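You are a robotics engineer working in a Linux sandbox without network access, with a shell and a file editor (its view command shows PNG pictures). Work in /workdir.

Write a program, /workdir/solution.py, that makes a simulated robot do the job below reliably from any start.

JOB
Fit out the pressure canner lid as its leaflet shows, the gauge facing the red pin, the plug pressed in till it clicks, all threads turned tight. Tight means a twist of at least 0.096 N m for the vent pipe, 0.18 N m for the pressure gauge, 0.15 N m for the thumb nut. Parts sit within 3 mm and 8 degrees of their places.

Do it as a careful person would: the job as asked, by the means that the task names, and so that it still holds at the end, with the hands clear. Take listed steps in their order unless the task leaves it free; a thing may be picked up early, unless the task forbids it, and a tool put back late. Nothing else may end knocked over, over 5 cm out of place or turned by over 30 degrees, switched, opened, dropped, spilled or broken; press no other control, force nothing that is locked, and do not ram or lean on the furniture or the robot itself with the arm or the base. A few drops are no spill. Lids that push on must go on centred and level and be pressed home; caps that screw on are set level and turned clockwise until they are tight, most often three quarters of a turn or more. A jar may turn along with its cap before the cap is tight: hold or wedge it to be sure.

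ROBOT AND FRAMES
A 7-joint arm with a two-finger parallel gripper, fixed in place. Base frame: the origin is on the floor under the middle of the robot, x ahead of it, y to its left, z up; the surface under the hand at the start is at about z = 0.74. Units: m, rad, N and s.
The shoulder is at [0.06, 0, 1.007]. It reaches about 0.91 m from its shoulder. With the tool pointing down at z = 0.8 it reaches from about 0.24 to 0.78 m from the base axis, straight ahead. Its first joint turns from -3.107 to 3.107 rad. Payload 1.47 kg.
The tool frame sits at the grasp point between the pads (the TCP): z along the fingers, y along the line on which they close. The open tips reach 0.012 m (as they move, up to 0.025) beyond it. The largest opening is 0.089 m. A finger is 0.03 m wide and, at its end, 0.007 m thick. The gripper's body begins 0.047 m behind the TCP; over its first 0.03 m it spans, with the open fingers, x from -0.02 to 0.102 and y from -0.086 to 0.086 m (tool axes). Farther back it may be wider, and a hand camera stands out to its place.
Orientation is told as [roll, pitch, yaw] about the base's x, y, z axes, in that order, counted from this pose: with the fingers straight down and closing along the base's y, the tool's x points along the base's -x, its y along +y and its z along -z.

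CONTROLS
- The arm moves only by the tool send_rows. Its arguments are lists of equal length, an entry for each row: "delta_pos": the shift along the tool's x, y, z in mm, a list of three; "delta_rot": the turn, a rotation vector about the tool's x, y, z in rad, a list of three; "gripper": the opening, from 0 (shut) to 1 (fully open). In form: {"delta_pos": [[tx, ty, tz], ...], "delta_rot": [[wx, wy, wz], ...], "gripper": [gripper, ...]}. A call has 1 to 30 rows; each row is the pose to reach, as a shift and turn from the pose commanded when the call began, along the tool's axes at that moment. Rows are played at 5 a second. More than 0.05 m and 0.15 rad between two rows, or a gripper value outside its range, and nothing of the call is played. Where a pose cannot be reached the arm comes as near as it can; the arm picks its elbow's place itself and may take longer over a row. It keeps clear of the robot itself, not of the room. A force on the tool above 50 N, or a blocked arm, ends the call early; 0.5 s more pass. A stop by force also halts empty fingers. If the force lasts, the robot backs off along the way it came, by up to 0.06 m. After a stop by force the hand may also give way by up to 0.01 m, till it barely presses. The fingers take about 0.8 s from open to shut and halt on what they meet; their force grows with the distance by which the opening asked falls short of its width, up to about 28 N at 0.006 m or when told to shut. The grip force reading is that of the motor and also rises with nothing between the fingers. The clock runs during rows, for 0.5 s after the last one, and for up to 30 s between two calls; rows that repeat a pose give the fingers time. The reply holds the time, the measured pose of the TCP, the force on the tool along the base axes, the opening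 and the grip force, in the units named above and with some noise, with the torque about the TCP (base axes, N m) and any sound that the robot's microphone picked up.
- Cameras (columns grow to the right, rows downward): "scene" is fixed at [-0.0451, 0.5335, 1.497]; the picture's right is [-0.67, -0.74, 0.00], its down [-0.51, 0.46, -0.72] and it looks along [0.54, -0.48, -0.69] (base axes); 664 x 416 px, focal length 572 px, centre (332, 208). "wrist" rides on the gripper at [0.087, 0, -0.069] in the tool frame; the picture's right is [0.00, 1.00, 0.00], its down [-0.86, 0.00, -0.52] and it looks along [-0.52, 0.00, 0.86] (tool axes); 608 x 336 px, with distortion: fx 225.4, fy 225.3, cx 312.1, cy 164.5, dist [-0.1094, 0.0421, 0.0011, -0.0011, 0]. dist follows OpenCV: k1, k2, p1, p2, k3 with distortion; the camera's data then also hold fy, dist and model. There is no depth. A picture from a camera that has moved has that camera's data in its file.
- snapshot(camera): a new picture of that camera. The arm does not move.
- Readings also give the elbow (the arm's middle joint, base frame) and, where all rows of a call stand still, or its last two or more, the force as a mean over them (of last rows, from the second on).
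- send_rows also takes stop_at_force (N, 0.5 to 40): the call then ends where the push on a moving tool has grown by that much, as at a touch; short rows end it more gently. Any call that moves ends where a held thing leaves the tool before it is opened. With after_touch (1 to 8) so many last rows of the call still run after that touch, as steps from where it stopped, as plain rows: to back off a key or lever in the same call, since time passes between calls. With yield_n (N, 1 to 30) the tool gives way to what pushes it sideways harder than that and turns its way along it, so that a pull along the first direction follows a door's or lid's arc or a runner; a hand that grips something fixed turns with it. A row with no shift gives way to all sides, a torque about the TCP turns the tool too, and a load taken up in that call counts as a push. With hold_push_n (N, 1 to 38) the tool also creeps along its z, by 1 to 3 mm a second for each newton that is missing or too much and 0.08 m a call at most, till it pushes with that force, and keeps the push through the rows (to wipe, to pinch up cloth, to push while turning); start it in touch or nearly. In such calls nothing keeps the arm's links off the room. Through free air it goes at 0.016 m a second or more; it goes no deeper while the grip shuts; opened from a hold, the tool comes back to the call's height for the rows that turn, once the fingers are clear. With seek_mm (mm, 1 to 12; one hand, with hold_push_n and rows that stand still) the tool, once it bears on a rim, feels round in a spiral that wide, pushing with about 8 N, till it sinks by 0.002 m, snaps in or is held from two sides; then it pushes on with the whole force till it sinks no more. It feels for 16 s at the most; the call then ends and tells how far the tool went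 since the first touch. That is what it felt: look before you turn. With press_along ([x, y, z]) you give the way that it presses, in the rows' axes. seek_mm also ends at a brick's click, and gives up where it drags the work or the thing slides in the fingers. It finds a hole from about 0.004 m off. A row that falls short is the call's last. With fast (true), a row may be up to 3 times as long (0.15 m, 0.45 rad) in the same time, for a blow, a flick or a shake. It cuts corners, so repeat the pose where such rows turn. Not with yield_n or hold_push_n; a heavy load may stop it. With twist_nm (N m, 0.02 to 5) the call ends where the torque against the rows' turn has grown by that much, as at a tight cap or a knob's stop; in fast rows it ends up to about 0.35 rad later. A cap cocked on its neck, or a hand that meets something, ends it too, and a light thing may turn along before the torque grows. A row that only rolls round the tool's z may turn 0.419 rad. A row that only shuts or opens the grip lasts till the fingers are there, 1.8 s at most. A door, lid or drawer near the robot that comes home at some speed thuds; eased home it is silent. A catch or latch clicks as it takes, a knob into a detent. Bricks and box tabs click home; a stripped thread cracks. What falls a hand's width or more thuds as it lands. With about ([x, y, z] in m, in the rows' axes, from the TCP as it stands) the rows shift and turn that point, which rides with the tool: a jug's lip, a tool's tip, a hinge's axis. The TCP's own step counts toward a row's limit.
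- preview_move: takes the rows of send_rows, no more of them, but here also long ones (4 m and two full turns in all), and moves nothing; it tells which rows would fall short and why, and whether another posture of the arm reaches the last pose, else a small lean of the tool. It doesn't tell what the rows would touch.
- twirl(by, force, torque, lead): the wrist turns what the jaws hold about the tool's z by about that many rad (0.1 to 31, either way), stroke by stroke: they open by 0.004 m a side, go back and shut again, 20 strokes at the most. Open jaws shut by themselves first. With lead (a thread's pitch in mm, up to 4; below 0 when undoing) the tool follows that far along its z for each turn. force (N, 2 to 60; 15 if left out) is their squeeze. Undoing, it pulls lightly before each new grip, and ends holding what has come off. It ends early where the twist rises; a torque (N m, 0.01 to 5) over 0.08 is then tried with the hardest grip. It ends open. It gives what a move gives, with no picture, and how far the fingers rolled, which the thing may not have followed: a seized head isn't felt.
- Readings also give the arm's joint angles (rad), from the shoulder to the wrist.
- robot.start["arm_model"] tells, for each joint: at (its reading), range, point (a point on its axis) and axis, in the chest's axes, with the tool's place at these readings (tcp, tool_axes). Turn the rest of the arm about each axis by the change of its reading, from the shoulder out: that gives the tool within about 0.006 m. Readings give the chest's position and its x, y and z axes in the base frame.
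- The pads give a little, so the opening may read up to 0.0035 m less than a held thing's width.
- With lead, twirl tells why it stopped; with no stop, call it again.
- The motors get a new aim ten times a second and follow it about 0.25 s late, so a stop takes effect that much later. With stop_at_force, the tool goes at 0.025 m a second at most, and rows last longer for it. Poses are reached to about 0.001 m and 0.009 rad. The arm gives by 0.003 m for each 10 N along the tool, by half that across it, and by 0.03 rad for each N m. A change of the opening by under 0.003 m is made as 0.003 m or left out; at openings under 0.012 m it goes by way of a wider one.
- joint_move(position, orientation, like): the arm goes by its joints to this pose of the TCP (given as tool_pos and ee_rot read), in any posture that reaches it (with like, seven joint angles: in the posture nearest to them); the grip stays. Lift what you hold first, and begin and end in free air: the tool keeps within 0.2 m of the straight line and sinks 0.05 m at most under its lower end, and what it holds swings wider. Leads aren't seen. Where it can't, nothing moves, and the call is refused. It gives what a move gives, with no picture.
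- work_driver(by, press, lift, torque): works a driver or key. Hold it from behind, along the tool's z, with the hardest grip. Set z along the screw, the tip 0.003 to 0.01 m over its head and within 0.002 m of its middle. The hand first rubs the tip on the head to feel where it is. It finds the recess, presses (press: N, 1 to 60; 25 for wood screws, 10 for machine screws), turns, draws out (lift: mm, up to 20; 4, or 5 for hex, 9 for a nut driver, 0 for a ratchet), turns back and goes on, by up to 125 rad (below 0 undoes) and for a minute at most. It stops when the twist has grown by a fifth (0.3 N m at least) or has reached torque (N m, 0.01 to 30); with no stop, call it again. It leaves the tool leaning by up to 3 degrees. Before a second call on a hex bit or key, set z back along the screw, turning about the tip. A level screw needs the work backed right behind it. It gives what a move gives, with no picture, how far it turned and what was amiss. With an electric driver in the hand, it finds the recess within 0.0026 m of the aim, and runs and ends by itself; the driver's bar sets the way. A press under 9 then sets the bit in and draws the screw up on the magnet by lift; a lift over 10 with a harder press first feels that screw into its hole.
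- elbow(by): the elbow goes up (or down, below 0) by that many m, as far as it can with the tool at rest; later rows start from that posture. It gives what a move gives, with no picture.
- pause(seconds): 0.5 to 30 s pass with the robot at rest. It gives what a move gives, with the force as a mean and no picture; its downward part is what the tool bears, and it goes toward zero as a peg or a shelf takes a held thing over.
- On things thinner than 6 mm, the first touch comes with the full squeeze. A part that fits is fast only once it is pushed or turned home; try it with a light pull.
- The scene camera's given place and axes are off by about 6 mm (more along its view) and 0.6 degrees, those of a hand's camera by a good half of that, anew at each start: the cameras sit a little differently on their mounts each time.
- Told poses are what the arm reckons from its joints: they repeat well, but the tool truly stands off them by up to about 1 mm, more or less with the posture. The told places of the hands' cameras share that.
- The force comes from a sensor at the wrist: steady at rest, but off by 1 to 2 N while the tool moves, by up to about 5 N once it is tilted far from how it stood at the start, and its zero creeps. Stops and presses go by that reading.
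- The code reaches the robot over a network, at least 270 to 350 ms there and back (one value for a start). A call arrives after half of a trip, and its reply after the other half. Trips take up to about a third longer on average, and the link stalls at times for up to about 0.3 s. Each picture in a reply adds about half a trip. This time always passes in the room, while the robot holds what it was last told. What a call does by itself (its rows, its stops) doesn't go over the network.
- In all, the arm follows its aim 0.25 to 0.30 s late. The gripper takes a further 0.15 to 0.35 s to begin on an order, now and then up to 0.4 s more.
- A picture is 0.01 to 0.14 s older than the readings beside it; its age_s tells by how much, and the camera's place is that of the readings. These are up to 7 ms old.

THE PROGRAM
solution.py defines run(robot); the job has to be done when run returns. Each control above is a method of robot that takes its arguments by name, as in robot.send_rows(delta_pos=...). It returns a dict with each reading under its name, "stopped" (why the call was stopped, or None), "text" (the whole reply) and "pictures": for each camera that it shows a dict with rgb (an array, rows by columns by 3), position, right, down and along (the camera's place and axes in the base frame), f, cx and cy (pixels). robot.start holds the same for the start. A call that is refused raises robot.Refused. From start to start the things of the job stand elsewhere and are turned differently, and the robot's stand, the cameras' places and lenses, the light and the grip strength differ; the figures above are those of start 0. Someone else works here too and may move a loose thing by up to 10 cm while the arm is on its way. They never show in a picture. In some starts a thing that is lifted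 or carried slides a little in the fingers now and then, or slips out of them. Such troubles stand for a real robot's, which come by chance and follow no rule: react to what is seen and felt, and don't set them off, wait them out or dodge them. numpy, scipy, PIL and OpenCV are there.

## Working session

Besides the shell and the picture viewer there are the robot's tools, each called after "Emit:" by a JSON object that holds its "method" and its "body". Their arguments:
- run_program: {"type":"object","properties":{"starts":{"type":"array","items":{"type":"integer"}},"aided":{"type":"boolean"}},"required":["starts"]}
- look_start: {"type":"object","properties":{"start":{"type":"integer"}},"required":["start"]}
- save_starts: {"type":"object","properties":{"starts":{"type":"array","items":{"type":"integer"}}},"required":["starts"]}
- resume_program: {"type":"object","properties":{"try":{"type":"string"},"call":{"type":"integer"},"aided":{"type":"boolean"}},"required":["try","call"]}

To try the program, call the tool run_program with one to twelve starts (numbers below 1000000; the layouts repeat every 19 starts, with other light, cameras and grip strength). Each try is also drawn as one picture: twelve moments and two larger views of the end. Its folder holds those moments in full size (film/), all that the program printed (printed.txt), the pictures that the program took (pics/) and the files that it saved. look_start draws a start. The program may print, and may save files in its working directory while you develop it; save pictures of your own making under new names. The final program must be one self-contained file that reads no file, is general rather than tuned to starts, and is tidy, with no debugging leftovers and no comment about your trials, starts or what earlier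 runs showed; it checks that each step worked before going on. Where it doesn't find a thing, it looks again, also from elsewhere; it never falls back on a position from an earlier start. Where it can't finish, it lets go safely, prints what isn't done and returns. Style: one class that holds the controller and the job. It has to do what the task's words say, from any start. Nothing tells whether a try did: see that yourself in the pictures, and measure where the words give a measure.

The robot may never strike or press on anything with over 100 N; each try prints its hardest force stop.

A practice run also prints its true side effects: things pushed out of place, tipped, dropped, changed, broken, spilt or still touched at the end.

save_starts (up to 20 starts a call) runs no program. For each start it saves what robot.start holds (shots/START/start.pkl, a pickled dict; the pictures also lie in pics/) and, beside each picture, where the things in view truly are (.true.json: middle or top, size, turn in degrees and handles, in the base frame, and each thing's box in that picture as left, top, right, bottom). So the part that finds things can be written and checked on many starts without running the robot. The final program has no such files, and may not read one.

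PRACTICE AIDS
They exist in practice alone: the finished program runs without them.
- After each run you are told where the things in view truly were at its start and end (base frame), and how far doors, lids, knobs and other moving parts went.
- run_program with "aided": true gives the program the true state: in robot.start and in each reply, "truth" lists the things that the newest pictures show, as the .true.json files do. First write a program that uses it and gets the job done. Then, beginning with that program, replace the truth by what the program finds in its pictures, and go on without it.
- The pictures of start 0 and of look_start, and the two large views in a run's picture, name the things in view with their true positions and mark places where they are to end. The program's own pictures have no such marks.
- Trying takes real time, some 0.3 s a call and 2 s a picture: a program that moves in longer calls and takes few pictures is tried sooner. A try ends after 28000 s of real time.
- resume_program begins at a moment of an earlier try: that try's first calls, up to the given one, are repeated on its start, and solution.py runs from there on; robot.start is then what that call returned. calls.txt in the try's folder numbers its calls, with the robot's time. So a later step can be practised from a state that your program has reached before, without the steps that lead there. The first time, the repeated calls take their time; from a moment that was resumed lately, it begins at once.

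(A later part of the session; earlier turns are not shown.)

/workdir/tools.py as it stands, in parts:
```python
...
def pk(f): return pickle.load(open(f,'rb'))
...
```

View /workdir/tmp/b.png

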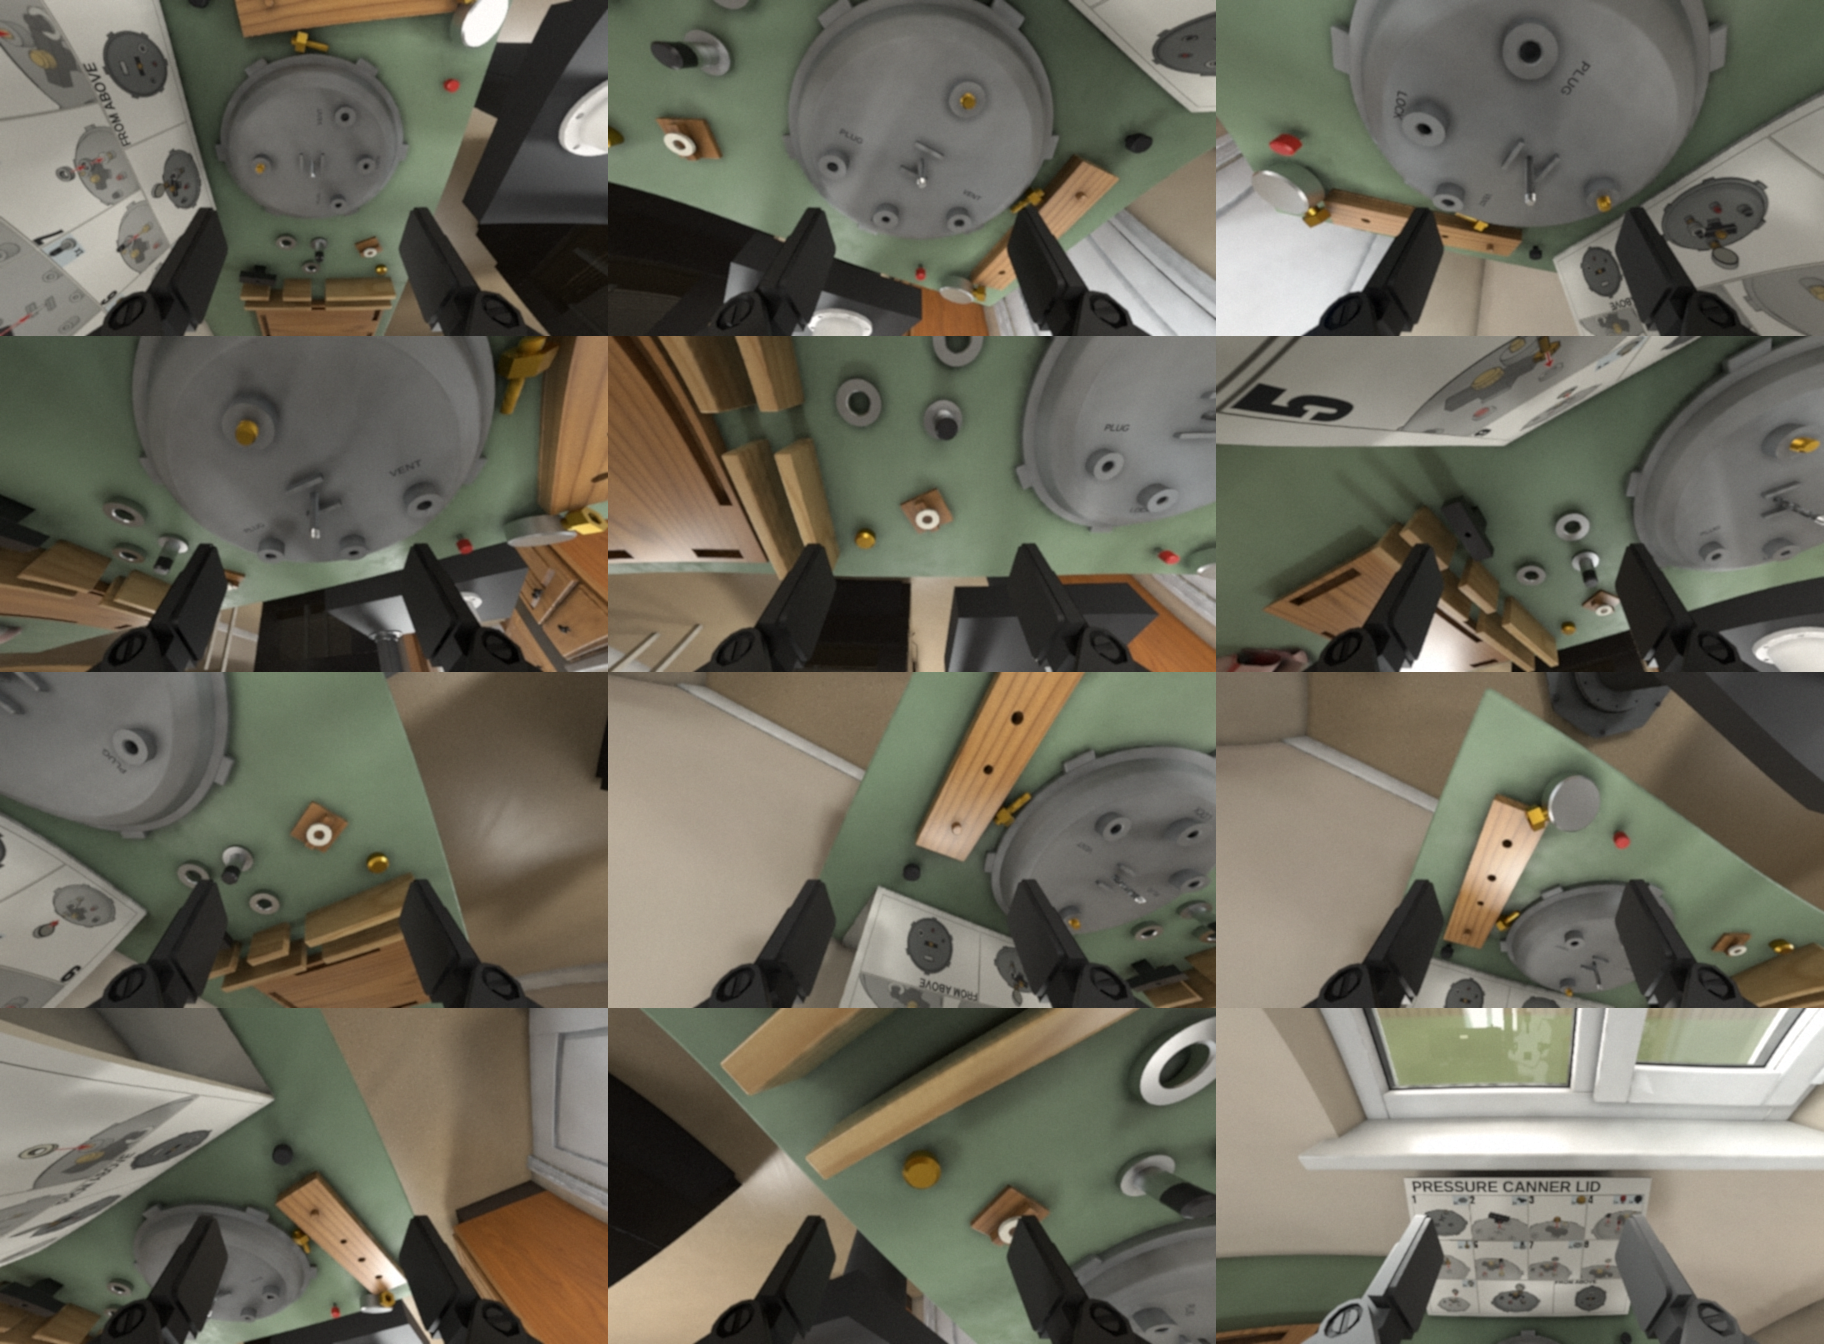

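Emit:
{"method": "run_program", "body": {"starts": [102,103,104,105,106,107,108,109,110], "aided": true}}

```text
start 102: the program ran to its end; ended at 151 s after 100 calls; force stops 0; side effects: none; picture: runs/015_start102/film.png
truly, at the start (base frame, m): lid handle middle [0.272, 0.694, 0.756], turned 48.0 degrees; lock pin middle [0.462, 0.323, 0.751], turned 108.0 degrees; regulator weight middle [0.114, 0.573, 0.76], turned -6.0 degrees; weight ring middle [0.139, 0.468, 0.744], turned 80.0 degrees; weight ring middle [0.218, 0.61, 0.744], turned 83.0 degrees; gauge washer middle [0.185, 0.532, 0.756], turned -50.0 degrees; thumb nut middle [0.198, 0.686, 0.746], turned 177.0 degrees; safety plug middle [0.586, 0.316, 0.749], turned -56.0 degrees; vent pipe middle [0.396, 0.219, 0.75], turned -33.0 degrees; pressure gauge middle [0.627, 0.337, 0.75], turned 179.0 degrees; long rail middle [0.064, 0.615, 0.762], turned -45.0 degrees; long rail middle [0.032, 0.647, 0.762], turned -45.0 degrees; washer rest middle [0.185, 0.532, 0.747], turned -50.0 degrees; short rail middle [0.16, 0.712, 0.762], turned -45.0 degrees; long rail middle [0.16, 0.776, 0.762], turned -45.0 degrees; towel holder middle [-0.025, 0.824, 0.749], turned -45.0 degrees
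truly, at the end (base frame, m): lid handle middle [0.272, 0.694, 0.756], turned 48.0 degrees; lock pin middle [0.462, 0.323, 0.751], turned 108.0 degrees; regulator weight middle [0.114, 0.573, 0.76], turned -6.0 degrees; weight ring middle [0.088, 0.503, 0.744], turned 81.0 degrees; weight ring middle [0.218, 0.61, 0.744], turned 83.0 degrees; gauge washer middle [0.185, 0.532, 0.756], turned -50.0 degrees; thumb nut middle [0.198, 0.686, 0.746], turned 177.0 degrees; safety plug middle [0.586, 0.316, 0.749], turned -56.0 degrees; vent pipe middle [0.396, 0.219, 0.75], turned -33.0 degrees; pressure gauge middle [0.627, 0.337, 0.75], turned 179.0 degrees; canner lid leaflet middle [0.54, 0.625, 0.883], turned -45.0 degrees; pressure canner lid middle [0.371, 0.456, 0.776], turned -45.0 degrees
refused it found no way there; nothing moved

start 103: the program ran to its end; ended at 167 s after 102 calls; force stops 0; side effects: none; picture: runs/015_start103/film.png
truly, at the start (base frame, m): lid handle middle [0.319, 0.591, 0.756], turned -63.0 degrees; lock pin middle [0.624, 0.347, 0.751], turned -172.0 degrees; regulator weight middle [0.149, 0.438, 0.76], turned 87.0 degrees; weight ring middle [0.222, 0.531, 0.744], turned 138.0 degrees; weight ring middle [0.408, 0.596, 0.744], turned -171.0 degrees; gauge washer middle [0.228, 0.414, 0.756], turned -46.0 degrees; thumb nut middle [0.302, 0.53, 0.746], turned 166.0 degrees; safety plug middle [0.368, 0.199, 0.749], turned 0.0 degrees; vent pipe middle [0.553, 0.13, 0.75], turned 112.0 degrees; pressure gauge middle [0.539, 0.194, 0.768], turned -20.0 degrees; long rail middle [0.134, 0.544, 0.762], turned -45.0 degrees; long rail middle [0.102, 0.576, 0.762], turned -45.0 degrees; washer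 rest middle [0.228, 0.414, 0.747], turned -46.0 degrees; short rail middle [0.231, 0.641, 0.762], turned -45.0 degrees
truly, at the end (base frame, m): lid handle middle [0.319, 0.591, 0.756], turned -63.0 degrees; lock pin middle [0.624, 0.347, 0.751], turned -172.0 degrees; regulator weight middle [0.149, 0.438, 0.76], turned 87.0 degrees; weight ring middle [0.222, 0.531, 0.744], turned 138.0 degrees; weight ring middle [0.408, 0.596, 0.744], turned -171.0 degrees; gauge washer middle [0.228, 0.414, 0.756], turned -46.0 degrees; thumb nut middle [0.302, 0.53, 0.746], turned 166.0 degrees; safety plug middle [0.368, 0.199, 0.749], turned 0.0 degrees; vent pipe middle [0.553, 0.13, 0.75], turned 112.0 degrees; pressure gauge middle [0.539, 0.194, 0.768], turned -20.0 degrees; canner lid leaflet middle [0.611, 0.554, 0.883], turned -45.0 degrees; pressure canner lid middle [0.449, 0.386, 0.776], turned -45.0 degrees

start 104: the program ran to its end; ended at 139 s after 93 calls; force stops 0; side effects: none; picture: runs/015_start104/film.png
truly, at the start (base frame, m): lid handle middle [0.202, 0.697, 0.756], turned -145.0 degrees; lock pin middle [0.39, 0.25, 0.751], turned -153.0 degrees; regulator weight middle [0.274, 0.771, 0.76], turned 151.0 degrees; weight ring middle [0.214, 0.631, 0.744], turned -37.0 degrees; weight ring middle [0.277, 0.652, 0.744], turned -54.0 degrees; gauge washer middle [0.08, 0.447, 0.756], turned -52.0 degrees; thumb nut middle [0.116, 0.607, 0.746], turned -47.0 degrees; safety plug middle [0.287, 0.209, 0.749], turned 33.0 degrees; vent pipe middle [0.255, 0.273, 0.75], turned 138.0 degrees; pressure gauge middle [0.438, 0.233, 0.768], turned 105.0 degrees; long rail middle [0.028, 0.58, 0.762], turned -45.0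 degrees; long rail middle [-0.004, 0.612, 0.762], turned -45.0 degrees; washer rest middle [0.08, 0.447, 0.747], turned -52.0 degrees; short rail middle [0.125, 0.677, 0.762], turned -45.0 degrees; long rail middle [0.125, 0.74, 0.762], turned -45.0 degrees; towel holder middle [-0.06, 0.788, 0.749], turned -45.0 degrees
truly, at the end (base frame, m): lid handle middle [0.202, 0.697, 0.756], turned -145.0 degrees; lock pin middle [0.39, 0.25, 0.751], turned -153.0 degrees; regulator weight middle [0.274, 0.771, 0.76], turned 151.0 degrees; weight ring middle [0.214, 0.631, 0.744], turned -37.0 degrees; weight ring middle [0.277, 0.652, 0.744], turned -54.0 degrees; gauge washer middle [0.08, 0.447, 0.756], turned -52.0 degrees; thumb nut middle [0.116, 0.607, 0.746], turned -47.0 degrees; safety plug middle [0.287, 0.209, 0.749], turned 33.0 degrees; vent pipe middle [0.255, 0.273, 0.75], turned 138.0 degrees; pressure gauge middle [0.438, 0.233, 0.768], turned 105.0 degrees; canner lid leaflet middle [0.505, 0.589, 0.883], turned -45.0 degrees; pressure canner lid middle [0.336, 0.421, 0.776], turned -45.0 degrees

start 105: the program ran to its end; ended at 150 s after 97 calls; force stops 0; side effects: none; picture: runs/015_start105/film.png
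truly, at the start (base frame, m): lid handle middle [0.278, 0.511, 0.756], turned -141.0 degrees; lock pin middle [0.666, 0.184, 0.751], turned -167.0 degrees; regulator weight middle [0.192, 0.462, 0.76], turned -61.0 degrees; weight ring middle [0.348, 0.502, 0.744], turned 127.0 degrees; weight ring middle [0.39, 0.632, 0.744], turned 179.0 degrees; gauge washer middle [0.203, 0.361, 0.756], turned -15.0 degrees; thumb nut middle [0.35, 0.574, 0.746], turned -149.0 degrees; safety plug middle [0.599, 0.124, 0.749], turned 87.0 degrees; vent pipe middle [0.702, 0.212, 0.75], turned 161.0 degrees; pressure gauge middle [0.494, 0.052, 0.75], turned 79.0 degrees; washer rest middle [0.203, 0.361, 0.747], turned -15.0 degrees; pressure canner lid middle [0.442, 0.315, 0.776], turned -45.0 degrees; long rail middle [0.134, 0.474, 0.762], turned -45.0 degrees; long rail middle [0.102, 0.506, 0.762], turned -45.0 degrees; short rail middle [0.231, 0.571, 0.762], turned -45.0 degrees
truly, at the end (base frame, m): lid handle middle [0.278, 0.511, 0.756], turned -141.0 degrees; lock pin middle [0.666, 0.184, 0.751], turned -167.0 degrees; regulator weight middle [0.192, 0.462, 0.76], turned -61.0 degrees; weight ring middle [0.348, 0.502, 0.744], turned 127.0 degrees; weight ring middle [0.39, 0.632, 0.744], turned 179.0 degrees; gauge washer middle [0.203, 0.361, 0.756], turned -15.0 degrees; thumb nut middle [0.35, 0.574, 0.746], turned -149.0 degrees; safety plug middle [0.63, 0.144, 0.75], turned 125.0 degrees; vent pipe middle [0.702, 0.212, 0.75], turned 161.0 degrees; pressure gauge middle [0.494, 0.052, 0.75], turned 79.0 degrees; canner lid leaflet middle [0.611, 0.483, 0.883], turned -45.0 degrees; pressure canner lid middle [0.442, 0.315, 0.776], turned -45.0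 degrees

start 106: the program ran to its end; ended at 134 s after 90 calls; force stops 0; side effects: none; picture: runs/015_start106/film.png
truly, at the start (base frame, m): lid handle middle [0.352, 0.591, 0.756], turned 147.0 degrees; lock pin middle [0.429, 0.133, 0.751], turned -45.0 degrees; regulator weight middle [0.314, 0.55, 0.76], turned -17.0 degrees; weight ring middle [0.337, 0.236, 0.744], turned 71.0 degrees; weight ring middle [0.396, 0.726, 0.744], turned 77.0 degrees; gauge washer middle [0.197, 0.376, 0.756], turned -45.0 degrees; thumb nut middle [0.168, 0.486, 0.746], turned -143.0 degrees; safety plug middle [0.594, 0.166, 0.749], turned -109.0 degrees; vent pipe middle [0.498, 0.226, 0.75], turned 159.0 degrees; pressure gauge middle [0.654, 0.315, 0.792], turned -45.0 degrees; long rail middle [0.103, 0.576, 0.762], turned -45.0 degrees; long rail middle [0.134, 0.544, 0.762], turned -45.0 degrees; washer rest middle [0.197, 0.376, 0.747], turned -45.0 degrees; towel holder middle [0.046, 0.753, 0.749], turned -45.0 degrees; short rail middle [0.231, 0.641, 0.762], turned -45.0 degrees
truly, at the end (base frame, m): lid handle middle [0.352, 0.591, 0.756], turned 147.0 degrees; lock pin middle [0.429, 0.133, 0.751], turned -45.0 degrees; regulator weight middle [0.314, 0.55, 0.76], turned -17.0 degrees; weight ring middle [0.337, 0.236, 0.744], turned 71.0 degrees; weight ring middle [0.396, 0.726, 0.744], turned 77.0 degrees; gauge washer middle [0.197, 0.376, 0.756], turned -45.0 degrees; thumb nut middle [0.168, 0.486, 0.746], turned -143.0 degrees; safety plug middle [0.594, 0.166, 0.749], turned -109.0 degrees; vent pipe middle [0.498, 0.226, 0.75], turned 159.0 degrees; pressure gauge middle [0.654, 0.315, 0.792], turned -45.0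 degrees; canner lid leaflet middle [0.617, 0.54, 0.883], turned -46.0 degrees; pressure canner lid middle [0.442, 0.385, 0.776], turned -45.0 degrees

start 107: the program ran to its end; ended at 140 s after 91 calls; force stops 0; side effects: none; picture: runs/015_start107/film.png
truly, at the start (base frame, m): lid handle middle [0.145, 0.517, 0.756], turned 123.0 degrees; lock pin middle [0.377, 0.29, 0.751], turned 177.0 degrees; regulator weight middle [0.284, 0.313, 0.76], turned 89.0 degrees; weight ring middle [0.146, 0.605, 0.744], turned 21.0 degrees; weight ring middle [0.079, 0.727, 0.744], turned 42.0 degrees; gauge washer middle [0.145, 0.416, 0.756], turned 34.0 degrees; thumb nut middle [0.222, 0.314, 0.746], turned -18.0 degrees; safety plug middle [0.59, 0.496, 0.749], turned 164.0 degrees; vent pipe middle [0.582, 0.445, 0.755], turned -122.0 degrees; pressure gauge middle [0.513, 0.556, 0.768], turned 160.0 degrees; washer rest middle [0.145, 0.416, 0.747], turned 34.0 degrees; long rail middle [0.01, 0.38, 0.762], turned 0.0 degrees; short rail middle [0.01, 0.517, 0.762], turned 0.0 degrees; long rail middle [-0.035, 0.38, 0.762], turned 0.0 degrees; pressure canner lid middle [0.34, 0.485, 0.776], turned 0.0 degrees; long rail middle [-0.035, 0.562, 0.762], turned 0.0 degrees
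truly, at the end (base frame, m): lid handle middle [0.145, 0.517, 0.756], turned 123.0 degrees; lock pin middle [0.377, 0.29, 0.751], turned 177.0 degrees; regulator weight middle [0.284, 0.313, 0.76], turned 89.0 degrees; weight ring middle [0.146, 0.605, 0.744], turned 21.0 degrees; weight ring middle [0.079, 0.727, 0.744], turned 42.0 degrees; gauge washer middle [0.145, 0.416, 0.756], turned 34.0 degrees; thumb nut middle [0.222, 0.314, 0.746], turned -18.0 degrees; safety plug middle [0.59, 0.496, 0.749], turned 164.0 degrees; vent pipe middle [0.582, 0.445, 0.755], turned -122.0 degrees; pressure gauge middle [0.513, 0.556, 0.768], turned 160.0 degrees; canner lid leaflet middle [0.34, 0.724, 0.883], turned 0.0 degrees; pressure canner lid middle [0.34, 0.485, 0.776], turned 0.0 degrees

start 108: the program ran to its end; ended at 138 s after 90 calls; force stops 0; side effects: none; picture: runs/015_start108/film.png
truly, at the start (base frame, m): lid handle middle [0.213, 0.771, 0.756], turned -140.0 degrees; lock pin middle [0.311, 0.178, 0.751], turned -149.0 degrees; regulator weight middle [0.114, 0.391, 0.76], turned 42.0 degrees; weight ring middle [0.211, 0.646, 0.744], turned -26.0 degrees; weight ring middle [0.098, 0.649, 0.744], turned -82.0 degrees; gauge washer middle [0.097, 0.545, 0.756], turned -50.0 degrees; thumb nut middle [0.169, 0.61, 0.746], turned -51.0 degrees; safety plug middle [0.348, 0.209, 0.749], turned 75.0 degrees; vent pipe middle [0.548, 0.346, 0.75], turned 15.0 degrees; pressure gauge middle [0.477, 0.348, 0.768], turned 76.0 degrees; pressure canner lid middle [0.3, 0.456, 0.776], turned -45.0 degrees; washer rest middle [0.097, 0.545, 0.747], turned -50.0 degrees; fittings board middle [0.456, 0.329, 0.753], turned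 -45.0 degrees; long rail middle [-0.007, 0.615, 0.762], turned -45.0 degrees; canner lid leaflet middle [0.47, 0.611, 0.883], turned -46.0 degrees
truly, at the end (base frame, m): lid handle middle [0.213, 0.771, 0.756], turned -140.0 degrees; lock pin middle [0.311, 0.178, 0.751], turned -149.0 degrees; regulator weight middle [0.114, 0.391, 0.76], turned 42.0 degrees; weight ring middle [0.211, 0.646, 0.744], turned -26.0 degrees; weight ring middle [0.098, 0.649, 0.744], turned -82.0 degrees; gauge washer middle [0.097, 0.545, 0.756], turned -50.0 degrees; thumb nut middle [0.169, 0.61, 0.746], turned -51.0 degrees; safety plug middle [0.348, 0.209, 0.749], turned 75.0 degrees; vent pipe middle [0.548, 0.346, 0.75], turned 15.0 degrees; pressure gauge middle [0.477, 0.348, 0.768], turned 76.0 degrees; canner lid leaflet middle [0.47, 0.611, 0.883], turned -46.0 degrees; pressure canner lid middle [0.3, 0.456, 0.776], turned -45.0 degrees

start 109: the program ran to its end; ended at 150 s after 88 calls; force stops 0; side effects: none; picture: runs/015_start109/film.png
truly, at the start (base frame, m): lid handle middle [0.175, 0.393, 0.756], turned 138.0 degrees; lock pin middle [0.457, 0.128, 0.751], turned -148.0 degrees; regulator weight middle [0.397, 0.723, 0.76], turned -157.0 degrees; weight ring middle [0.391, 0.612, 0.744], turned -50.0 degrees; weight ring middle [0.327, 0.549, 0.744], turned 133.0 degrees; gauge washer middle [0.278, 0.493, 0.756], turned -50.0 degrees; thumb nut middle [0.213, 0.514, 0.746], turned 144.0 degrees; safety plug middle [0.476, 0.08, 0.749], turned 60.0 degrees; vent pipe middle [0.566, 0.188, 0.755], turned -171.0 degrees; pressure gauge middle [0.717, 0.329, 0.75], turned 10.0 degrees; fittings board middle [0.586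, 0.269, 0.753], turned -44.0 degrees; pressure canner lid middle [0.442, 0.385, 0.776], turned -45.0 degrees
truly, at the end (base frame, m): lid handle middle [0.175, 0.393, 0.756], turned 138.0 degrees; lock pin middle [0.457, 0.128, 0.751], turned -148.0 degrees; regulator weight middle [0.397, 0.723, 0.76], turned -157.0 degrees; weight ring middle [0.391, 0.612, 0.744], turned -50.0 degrees; weight ring middle [0.327, 0.549, 0.744], turned 133.0 degrees; gauge washer middle [0.278, 0.493, 0.756], turned -50.0 degrees; thumb nut middle [0.213, 0.514, 0.746], turned 144.0 degrees; safety plug middle [0.476, 0.08, 0.749], turned 60.0 degrees; vent pipe middle [0.566, 0.188, 0.755], turned -171.0 degrees; pressure gauge middle [0.717, 0.329, 0.75], turned 10.0 degrees; canner lid leaflet middle [0.595, 0.565, 0.883], turned -44.0 degrees; pressure canner lid middle [0.442, 0.385, 0.776], turned -45.0 degrees

start 110: the program ran to its end; ended at 157 s after 98 calls; force stops 0; side effects: none; picture: runs/015_start110/film.png
truly, at the start (base frame, m): lid handle middle [0.443, 0.282, 0.756], turned 3.0 degrees; lock pin middle [0.316, -0.034, 0.751], turned 100.0 degrees; regulator weight middle [0.627, 0.282, 0.76], turned 69.0 degrees; weight ring middle [0.519, 0.188, 0.744], turned -58.0 degrees; weight ring middle [0.694, 0.296, 0.744], turned 2.0 degrees; gauge washer middle [0.366, 0.207, 0.756], turned -62.0 degrees; thumb nut middle [0.603, 0.211, 0.746], turned -62.0 degrees; safety plug middle [0.632, -0.24, 0.749], turned -1.0 degrees; vent pipe middle [0.474, -0.246, 0.75], turned 101.0 degrees; pressure gauge middle [0.57, -0.165, 0.768], turned -70.0 degrees; pressure canner lid middle [0.485, 0.01, 0.776], turned -90.0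 degrees; fittings board middle [0.505, -0.19, 0.753], turned -90.0 degrees; canner lid leaflet middle [0.724, 0.01, 0.883], turned -90.0 degrees; washer rest middle [0.366, 0.207, 0.747], turned -62.0 degrees
truly, at the end (base frame, m): lid handle middle [0.443, 0.282, 0.756], turned 3.0 degrees; lock pin middle [0.316, -0.034, 0.751], turned 100.0 degrees; regulator weight middle [0.627, 0.282, 0.76], turned 69.0 degrees; weight ring middle [0.519, 0.188, 0.744], turned -58.0 degrees; weight ring middle [0.754, 0.326, 0.744], turned 3.0 degrees; gauge washer middle [0.366, 0.207, 0.756], turned -62.0 degrees; thumb nut middle [0.603, 0.211, 0.746], turned -62.0 degrees; safety plug middle [0.632, -0.24, 0.749], turned -1.0 degrees; vent pipe middle [0.474, -0.246, 0.75], turned 101.0 degrees; pressure gauge middle [0.57, -0.165, 0.768], turned -70.0 degrees; canner lid leaflet middle [0.724, 0.01, 0.883], turned -90.0 degrees; pressure canner lid middle [0.485, 0.01, 0.776], turned -90.0 degrees
```

Emit:
{"method": "run_program", "body": {"starts": [111,112,113,114,115,116,117,118], "aided": true}}

```text
start 111: the program ran to its end; ended at 146 s after 96 calls; force stops 0; side effects: none; picture: runs/016_start111/film.png
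truly, at the start (base frame, m): lid handle middle [0.318, 0.605, 0.756], turned 158.0 degrees; lock pin middle [0.722, 0.331, 0.751], turned -162.0 degrees; regulator weight middle [0.134, 0.437, 0.76], turned 135.0 degrees; weight ring middle [0.304, 0.513, 0.744], turned 13.0 degrees; weight ring middle [0.149, 0.36, 0.744], turned 163.0 degrees; gauge washer middle [0.215, 0.524, 0.756], turned -30.0 degrees; thumb nut middle [0.257, 0.454, 0.746], turned 10.0 degrees; safety plug middle [0.613, 0.184, 0.749], turned -125.0 degrees; vent pipe middle [0.569, 0.133, 0.75], turned -31.0 degrees; pressure gauge middle [0.607, 0.254, 0.768], turned -82.0 degrees; pressure canner lid middle [0.407, 0.35, 0.776], turned -45.0 degrees; canner lid leaflet middle [0.565, 0.519, 0.883], turned -45.0 degrees; fittings board middle [0.562, 0.223, 0.753], turned -45.0 degrees; washer rest middle [0.215, 0.524, 0.747], turned -30.0 degrees; short rail middle [0.196, 0.606, 0.762], turned -45.0 degrees; long rail middle [0.099, 0.509, 0.762], turned -45.0 degrees
truly, at the end (base frame, m): lid handle middle [0.318, 0.605, 0.756], turned 158.0 degrees; lock pin middle [0.722, 0.331, 0.751], turned -162.0 degrees; regulator weight middle [0.177, 0.399, 0.76], turned 134.0 degrees; weight ring middle [0.304, 0.513, 0.744], turned 13.0 degrees; weight ring middle [0.149, 0.36, 0.744], turned 163.0 degrees; gauge washer middle [0.215, 0.524, 0.756], turned -30.0 degrees; thumb nut middle [0.257, 0.454, 0.746], turned 10.0 degrees; safety plug middle [0.613, 0.184, 0.749], turned -125.0 degrees; vent pipe middle [0.569, 0.133, 0.75], turned -31.0 degrees; pressure gauge middle [0.607, 0.254, 0.768], turned -82.0 degrees; canner lid leaflet middle [0.565, 0.519, 0.883], turned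 -45.0 degrees; pressure canner lid middle [0.407, 0.35, 0.776], turned -45.0 degrees

start 112: the program ran to its end; ended at 137 s after 94 calls; force stops 0; side effects: none; picture: runs/016_start112/film.png
truly, at the start (base frame, m): lid handle middle [0.644, 0.233, 0.756], turned -137.0 degrees; lock pin middle [0.461, -0.192, 0.751], turned -76.0 degrees; regulator weight middle [0.48, 0.225, 0.76], turned 116.0 degrees; weight ring middle [0.302, 0.004, 0.744], turned -39.0 degrees; weight ring middle [0.513, 0.137, 0.744], turned -116.0 degrees; gauge washer middle [0.435, 0.144, 0.756], turned -78.0 degrees; thumb nut middle [0.338, 0.133, 0.746], turned 177.0 degrees; safety plug middle [0.312, -0.139, 0.749], turned -1.0 degrees; vent pipe middle [0.487, -0.294, 0.75], turned -115.0 degrees; pressure gauge middle [0.358, -0.282, 0.75], turned 42.0 degrees; pressure canner lid middle [0.485, -0.04, 0.776], turned -90.0 degrees; washer rest middle [0.435, 0.144, 0.747], turned -78.0 degrees; fittings board middle [0.505, -0.24, 0.753], turned -90.0 degrees; canner lid leaflet middle [0.724, -0.04, 0.883], turned -90.0 degrees
truly, at the end (base frame, m): lid handle middle [0.644, 0.233, 0.756], turned -137.0 degrees; lock pin middle [0.461, -0.192, 0.751], turned -76.0 degrees; regulator weight middle [0.48, 0.225, 0.76], turned 116.0 degrees; weight ring middle [0.302, 0.004, 0.744], turned -39.0 degrees; weight ring middle [0.513, 0.137, 0.744], turned -116.0 degrees; gauge washer middle [0.435, 0.144, 0.756], turned -78.0 degrees; thumb nut middle [0.338, 0.133, 0.746], turned 177.0 degrees; safety plug middle [0.312, -0.139, 0.749], turned -1.0 degrees; vent pipe middle [0.487, -0.294, 0.75], turned -115.0 degrees; pressure gauge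 middle [0.314, -0.243, 0.75], turned 45.0 degrees; canner lid leaflet middle [0.724, -0.04, 0.883], turned -90.0 degrees; pressure canner lid middle [0.485, -0.04, 0.776], turned -90.0 degrees

start 113: the program ran to its end; ended at 150 s after 97 calls; force stops 0; side effects: none; picture: runs/016_start113/film.png
truly, at the start (base frame, m): lid handle middle [0.477, 0.266, 0.756], turned 71.0 degrees; lock pin middle [0.646, -0.254, 0.751], turned -18.0 degrees; regulator weight middle [0.322, 0.187, 0.76], turned 110.0 degrees; weight ring middle [0.542, 0.234, 0.744], turned -7.0 degrees; weight ring middle [0.478, 0.187, 0.744], turned -101.0 degrees; gauge washer middle [0.414, 0.263, 0.756], turned -101.0 degrees; thumb nut middle [0.615, 0.263, 0.746], turned 3.0 degrees; safety plug middle [0.345, -0.158, 0.749], turned 177.0 degrees; vent pipe middle [0.344, -0.23, 0.75], turned 163.0 degrees; pressure gauge middle [0.487, -0.219, 0.768], turned -37.0 degrees; long rail middle [0.38, 0.34, 0.762], turned -90.0 degrees; washer rest middle [0.414, 0.263, 0.747], turned -101.0 degrees; long rail middle [0.38, 0.385, 0.762], turned -90.0 degrees; short rail middle [0.517, 0.34, 0.762], turned -90.0 degrees; long rail middle [0.562, 0.385, 0.762], turned -90.0 degrees; short rail middle [0.608, 0.34, 0.762], turned -90.0 degrees
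truly, at the end (base frame, m): lid handle middle [0.477, 0.266, 0.756], turned 71.0 degrees; lock pin middle [0.646, -0.254, 0.751], turned -18.0 degrees; regulator weight middle [0.322, 0.187, 0.76], turned 110.0 degrees; weight ring middle [0.542, 0.234, 0.744], turned -7.0 degrees; weight ring middle [0.478, 0.187, 0.744], turned -101.0 degrees; gauge washer middle [0.414, 0.263, 0.756], turned -101.0 degrees; thumb nut middle [0.615, 0.263, 0.746], turned 3.0 degrees; safety plug middle [0.345, -0.158, 0.749], turned 177.0 degrees; vent pipe middle [0.344, -0.23, 0.75], turned 163.0 degrees; pressure gauge middle [0.487, -0.219, 0.768], turned -37.0 degrees; canner lid leaflet middle [0.717, 0.008, 0.883], turned -91.0 degrees; pressure canner lid middle [0.485, 0.01, 0.776], turned -90.0 degrees

start 114: the program ran to its end; ended at 143 s after 97 calls; force stops 0; side effects: none; picture: runs/016_start114/film.png
truly, at the start (base frame, m): lid handle middle [0.329, 0.197, 0.756], turned -102.0 degrees; lock pin middle [0.296, -0.23, 0.751], turned -100.0 degrees; regulator weight middle [0.576, 0.197, 0.76], turned -35.0 degrees; weight ring middle [0.502, 0.216, 0.744], turned 10.0 degrees; weight ring middle [0.656, 0.265, 0.744], turned 141.0 degrees; gauge washer middle [0.388, 0.179, 0.756], turned -93.0 degrees; thumb nut middle [0.361, 0.275, 0.746], turned -141.0 degrees; safety plug middle [0.426, -0.135, 0.749], turned -38.0 degrees; vent pipe middle [0.471, -0.162, 0.756], turned -34.0 degrees; pressure gauge middle [0.628, -0.246, 0.75], turned -14.0 degrees; washer rest middle [0.388, 0.179, 0.747], turned -93.0 degrees; long rail middle [0.38, 0.34, 0.762], turned -90.0 degrees; short rail middle [0.517, 0.34, 0.762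], turned -90.0 degrees; long rail middle [0.38, 0.385, 0.762], turned -90.0 degrees; pressure canner lid middle [0.485, 0.01, 0.776], turned -90.0 degrees; long rail middle [0.562, 0.385, 0.762], turned -90.0 degrees
truly, at the end (base frame, m): lid handle middle [0.329, 0.197, 0.756], turned -102.0 degrees; lock pin middle [0.296, -0.23, 0.751], turned -100.0 degrees; regulator weight middle [0.576, 0.197, 0.76], turned -35.0 degrees; weight ring middle [0.502, 0.216, 0.744], turned 10.0 degrees; weight ring middle [0.656, 0.265, 0.744], turned 141.0 degrees; gauge washer middle [0.388, 0.179, 0.756], turned -93.0 degrees; thumb nut middle [0.361, 0.275, 0.746], turned -141.0 degrees; safety plug middle [0.426, -0.135, 0.749], turned -38.0 degrees; vent pipe middle [0.471, -0.162, 0.756], turned -34.0 degrees; pressure gauge middle [0.628, -0.246, 0.75], turned -14.0 degrees; canner lid leaflet middle [0.724, 0.01, 0.883], turned -90.0 degrees; pressure canner lid middle [0.485, 0.01, 0.776], turned -90.0 degrees

start 115: the program ran to its end; ended at 149 s after 97 calls; force stops 0; side effects: cl pin on the floor; cl gauge on the floor; cl board was pushed out of place; picture: runs/016_start115/film.png
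truly, at the start (base frame, m): lid handle middle [0.236, 0.555, 0.756], turned -117.0 degrees; lock pin middle [0.738, 0.315, 0.751], turned 21.0 degrees; regulator weight middle [0.407, 0.242, 0.76], turned 135.0 degrees; weight ring middle [0.41, 0.61, 0.744], turned 174.0 degrees; weight ring middle [0.254, 0.396, 0.744], turned -136.0 degrees; gauge washer middle [0.349, 0.575, 0.756], turned -50.0 degrees; thumb nut middle [0.288, 0.338, 0.746], turned 116.0 degrees; safety plug middle [0.518, 0.187, 0.749], turned -98.0 degrees; vent pipe middle [0.62, 0.331, 0.755], turned -19.0 degrees; pressure gauge middle [0.586, 0.165, 0.757], turned -115.0 degrees; pressure canner lid middle [0.477, 0.421, 0.776], turned -45.0 degrees; long rail middle [0.17, 0.58, 0.762], turned -45.0 degrees; washer rest middle [0.349, 0.575, 0.747], turned -50.0 degrees; long rail middle [0.138, 0.612, 0.762], turned -45.0 degrees; short rail middle [0.266, 0.677, 0.762], turned -45.0 degrees; long rail middle [0.266, 0.74, 0.762], turned -45.0 degrees
truly, at the end (base frame, m): lid handle middle [0.236, 0.555, 0.756], turned -117.0 degrees; regulator weight middle [0.407, 0.242, 0.76], turned 135.0 degrees; weight ring middle [0.41, 0.61, 0.744], turned 174.0 degrees; weight ring middle [0.254, 0.396, 0.744], turned -136.0 degrees; gauge washer middle [0.349, 0.575, 0.756], turned -50.0 degrees; thumb nut middle [0.288, 0.338, 0.746], turned 116.0 degrees; safety plug middle [0.518, 0.187, 0.749], turned -98.0 degrees; vent pipe middle [0.67, 0.287, 0.751], turned -74.0 degrees; canner lid leaflet middle [0.618, 0.609, 0.883], turned -46.0 degrees; pressure canner lid middle [0.56, 0.364, 0.776], turned -53.0 degrees

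start 116: the program ran to its end; ended at 163 s after 100 calls; force stops 0; side effects: none; picture: runs/016_start116/film.png
truly, at the start (base frame, m): lid handle middle [0.222, 0.49, 0.756], turned -109.0 degrees; lock pin middle [0.553, 0.097, 0.751], turned 123.0 degrees; regulator weight middle [0.449, 0.672, 0.76], turned 180.0 degrees; weight ring middle [0.371, 0.599, 0.744], turned 46.0 degrees; weight ring middle [0.441, 0.564, 0.744], turned 101.0 degrees; gauge washer middle [0.327, 0.476, 0.756], turned -58.0 degrees; thumb nut middle [0.229, 0.406, 0.746], turned -168.0 degrees; safety plug middle [0.634, 0.284, 0.749], turned 106.0 degrees; vent pipe middle [0.362, 0.286, 0.75], turned 34.0 degrees; pressure gauge middle [0.579, 0.199, 0.768], turned 103.0 degrees; long rail middle [0.205, 0.545, 0.762], turned -45.0 degrees; long rail middle [0.173, 0.576, 0.762], turned -45.0 degrees; washer rest middle [0.327, 0.476, 0.747], turned -58.0 degrees
truly, at the end (base frame, m): lid handle middle [0.212, 0.493, 0.756], turned -120.0 degrees; lock pin middle [0.553, 0.097, 0.751], turned 123.0 degrees; regulator weight middle [0.449, 0.672, 0.76], turned 180.0 degrees; weight ring middle [0.371, 0.599, 0.744], turned 46.0 degrees; weight ring middle [0.441, 0.564, 0.744], turned 101.0 degrees; gauge washer middle [0.327, 0.476, 0.756], turned -58.0 degrees; thumb nut middle [0.229, 0.406, 0.746], turned -168.0 degrees; safety plug middle [0.634, 0.284, 0.749], turned 106.0 degrees; vent pipe middle [0.362, 0.286, 0.75], turned 34.0 degrees; pressure gauge middle [0.579, 0.199, 0.768], turned 103.0 degrees; canner lid leaflet middle [0.681, 0.547, 0.883], turned -45.0 degrees; pressure canner lid middle [0.513, 0.385, 0.776], turned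 -45.0 degrees

start 117: the program ran to its end; ended at 144 s after 98 calls; force stops 0; side effects: none; picture: runs/016_start117/film.png
truly, at the start (base frame, m): lid handle middle [0.252, 0.54, 0.756], turned -29.0 degrees; lock pin middle [0.237, 0.316, 0.751], turned 105.0 degrees; regulator weight middle [0.21, 0.608, 0.76], turned -157.0 degrees; weight ring middle [0.343, 0.718, 0.744], turned -152.0 degrees; weight ring middle [0.333, 0.624, 0.744], turned -115.0 degrees; gauge washer middle [0.179, 0.464, 0.756], turned -43.0 degrees; thumb nut middle [0.271, 0.596, 0.746], turned 124.0 degrees; safety plug middle [0.275, 0.291, 0.749], turned 90.0 degrees; vent pipe middle [0.544, 0.183, 0.75], turned 128.0 degrees; pressure gauge middle [0.51, 0.245, 0.768], turned 26.0 degrees; washer rest middle [0.179, 0.464, 0.747], turned -43.0 degrees; long rail middle [0.099, 0.58, 0.762], turned -45.0 degrees; long rail middle [0.067, 0.612, 0.762], turned -45.0 degrees; pressure canner lid middle [0.407, 0.421, 0.776], turned -45.0 degrees; short rail middle [0.196, 0.677, 0.762], turned -45.0 degrees; long rail middle [0.196, 0.74, 0.762], turned -45.0 degrees
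truly, at the end (base frame, m): lid handle middle [0.275, 0.529, 0.761], turned -29.0 degrees; lock pin middle [0.237, 0.316, 0.751], turned 105.0 degrees; regulator weight middle [0.21, 0.608, 0.76], turned -157.0 degrees; weight ring middle [0.343, 0.718, 0.744], turned -152.0 degrees; weight ring middle [0.333, 0.624, 0.744], turned -115.0 degrees; gauge washer middle [0.179, 0.464, 0.756], turned -43.0 degrees; thumb nut middle [0.271, 0.596, 0.746], turned 124.0 degrees; safety plug middle [0.275, 0.291, 0.749], turned 90.0 degrees; vent pipe middle [0.544, 0.183, 0.75], turned 128.0 degrees; pressure gauge middle [0.51, 0.245, 0.768], turned 26.0 degrees; canner lid leaflet middle [0.587, 0.568, 0.883], turned -46.0 degrees; pressure canner lid middle [0.432, 0.412, 0.776], turned -53.0 degrees

start 118: the program ran to its end; ended at 149 s after 95 calls; force stops 0; side effects: none; picture: runs/016_start118/film.png
truly, at the start (base frame, m): lid handle middle [0.502, 0.192, 0.756], turned -131.0 degrees; lock pin middle [0.668, -0.232, 0.751], turned 26.0 degrees; regulator weight middle [0.345, 0.283, 0.76], turned -4.0 degrees; weight ring middle [0.293, 0.188, 0.744], turned -150.0 degrees; weight ring middle [0.594, 0.229, 0.744], turned 165.0 degrees; gauge washer middle [0.38, 0.213, 0.756], turned -123.0 degrees; thumb nut middle [0.533, 0.301, 0.746], turned -158.0 degrees; safety plug middle [0.487, -0.25, 0.749], turned 158.0 degrees; vent pipe middle [0.542, -0.241, 0.75], turned 66.0 degrees; pressure gauge middle [0.514, -0.185, 0.768], turned -165.0 degrees; fittings board middle [0.505, -0.19, 0.753], turned -90.0 degrees; pressure canner lid middle [0.485, 0.01, 0.776], turned -90.0 degrees; canner lid leaflet middle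 [0.724, 0.01, 0.883], turned -90.0 degrees
truly, at the end (base frame, m): lid handle middle [0.502, 0.192, 0.756], turned -131.0 degrees; lock pin middle [0.668, -0.232, 0.751], turned 26.0 degrees; regulator weight middle [0.345, 0.283, 0.76], turned -4.0 degrees; weight ring middle [0.293, 0.188, 0.744], turned -150.0 degrees; weight ring middle [0.594, 0.229, 0.744], turned 165.0 degrees; gauge washer middle [0.38, 0.213, 0.756], turned -123.0 degrees; thumb nut middle [0.533, 0.301, 0.746], turned -158.0 degrees; safety plug middle [0.487, -0.25, 0.749], turned 158.0 degrees; pressure gauge middle [0.514, -0.185, 0.768], turned -165.0 degrees; canner lid leaflet middle [0.724, 0.01, 0.883], turned -90.0 degrees; pressure canner lid middle [0.485, 0.01, 0.776], turned -90.0 degrees
```

View /workdir/runs/016_start115/film.png

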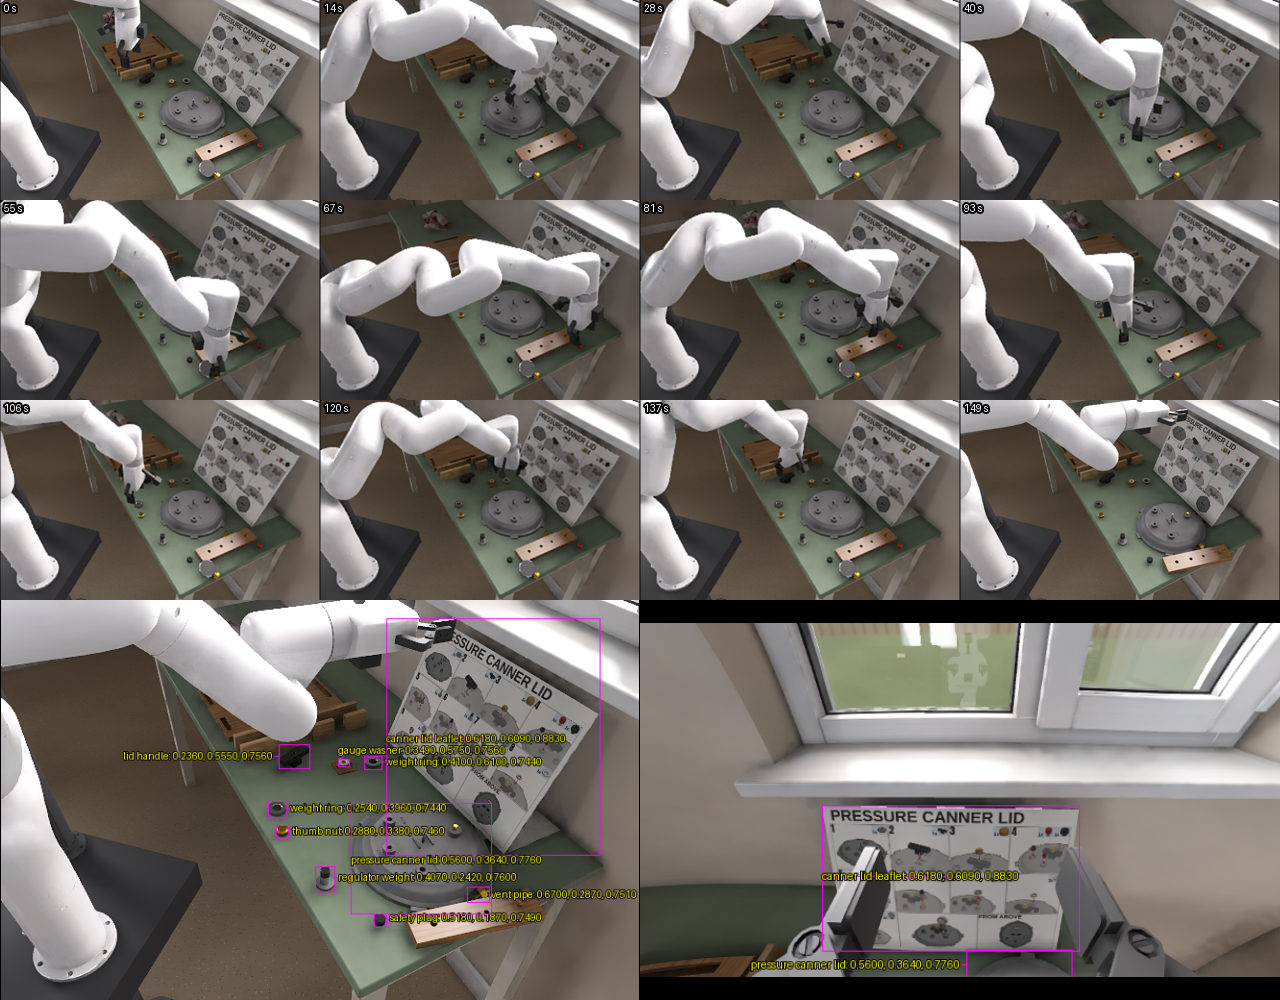

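```bash
cd /workdir && cat > moved.py <<'E'
from tools import *
import sys
for r in sorted(sum([glob.glob(p) for p in sys.argv[1:]],[])):
    last={}; st=pk(r+'/start.pkl'); out=[]
    for f in ['start']+sorted(glob.glob(r+'/v_*')):
        d=st if f=='start' else pk(f)
        for t in d['truth']:
            if 'rail' in t['name']: continue
            L=last.setdefault(t['name'],[]); c=np.array(t['centre'])
            if t['name']=='weight ring' and len(L)<2 and all(np.linalg.norm(c-l)>0.03 for l in L) or not L: L.append(c); continue
            i=np.argmin([np.linalg.norm(c-l) for l in L]); dd=np.linalg.norm(c-L[i])
            if dd>0.0025: out.append('%s:%s %.0fmm(tcp %.0f away)'%(f.split('/')[-1][2:-4],t['name'],dd*1000,1000*np.linalg.norm(d['tool'][:3,3]-L[i])))
            L[i]=c
    print(r[-8:],int(r.split('start')[1])%19,'; '.join(out))
E
python3 moved.py 'runs/01[456]_*'
```

```text
start100 5 019_handle:lid handle 55mm(tcp 65 away)
start101 6 
start102 7 020_first_ring:weight ring 62mm(tcp 61 away)
start103 8 031_wall:pressure canner lid 7mm(tcp 167 away)
start104 9 
start105 10 016_gauge:safety plug 37mm(tcp 134 away)
start106 11 
start107 12 
start108 13 
start109 14 
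start110 15 029_second_ring:weight ring 67mm(tcp 61 away)
start111 16 024_handle:regulator weight 57mm(tcp 248 away)
start112 17 013_gauge:pressure gauge 59mm(tcp 60 away)
start113 18 
start114 0 
start115 1 030_wall:lock pin 840mm(tcp 331 away); 030_wall:vent pipe 67mm(tcp 248 away); 030_wall:pressure gauge 767mm(tcp 344 away); 030_wall:pressure canner lid 101mm(tcp 167 away); 030_wall:fittings board 62mm(tcp 274 away); 031_wall:lock pin 61mm(tcp 1277 away)
start116 2 031_wall:lid handle 10mm(tcp 372 away)
start117 3 030_wall:lid handle 26mm(tcp 273 away); 030_wall:pressure canner lid 27mm(tcp 167 away)
start118 4 
```

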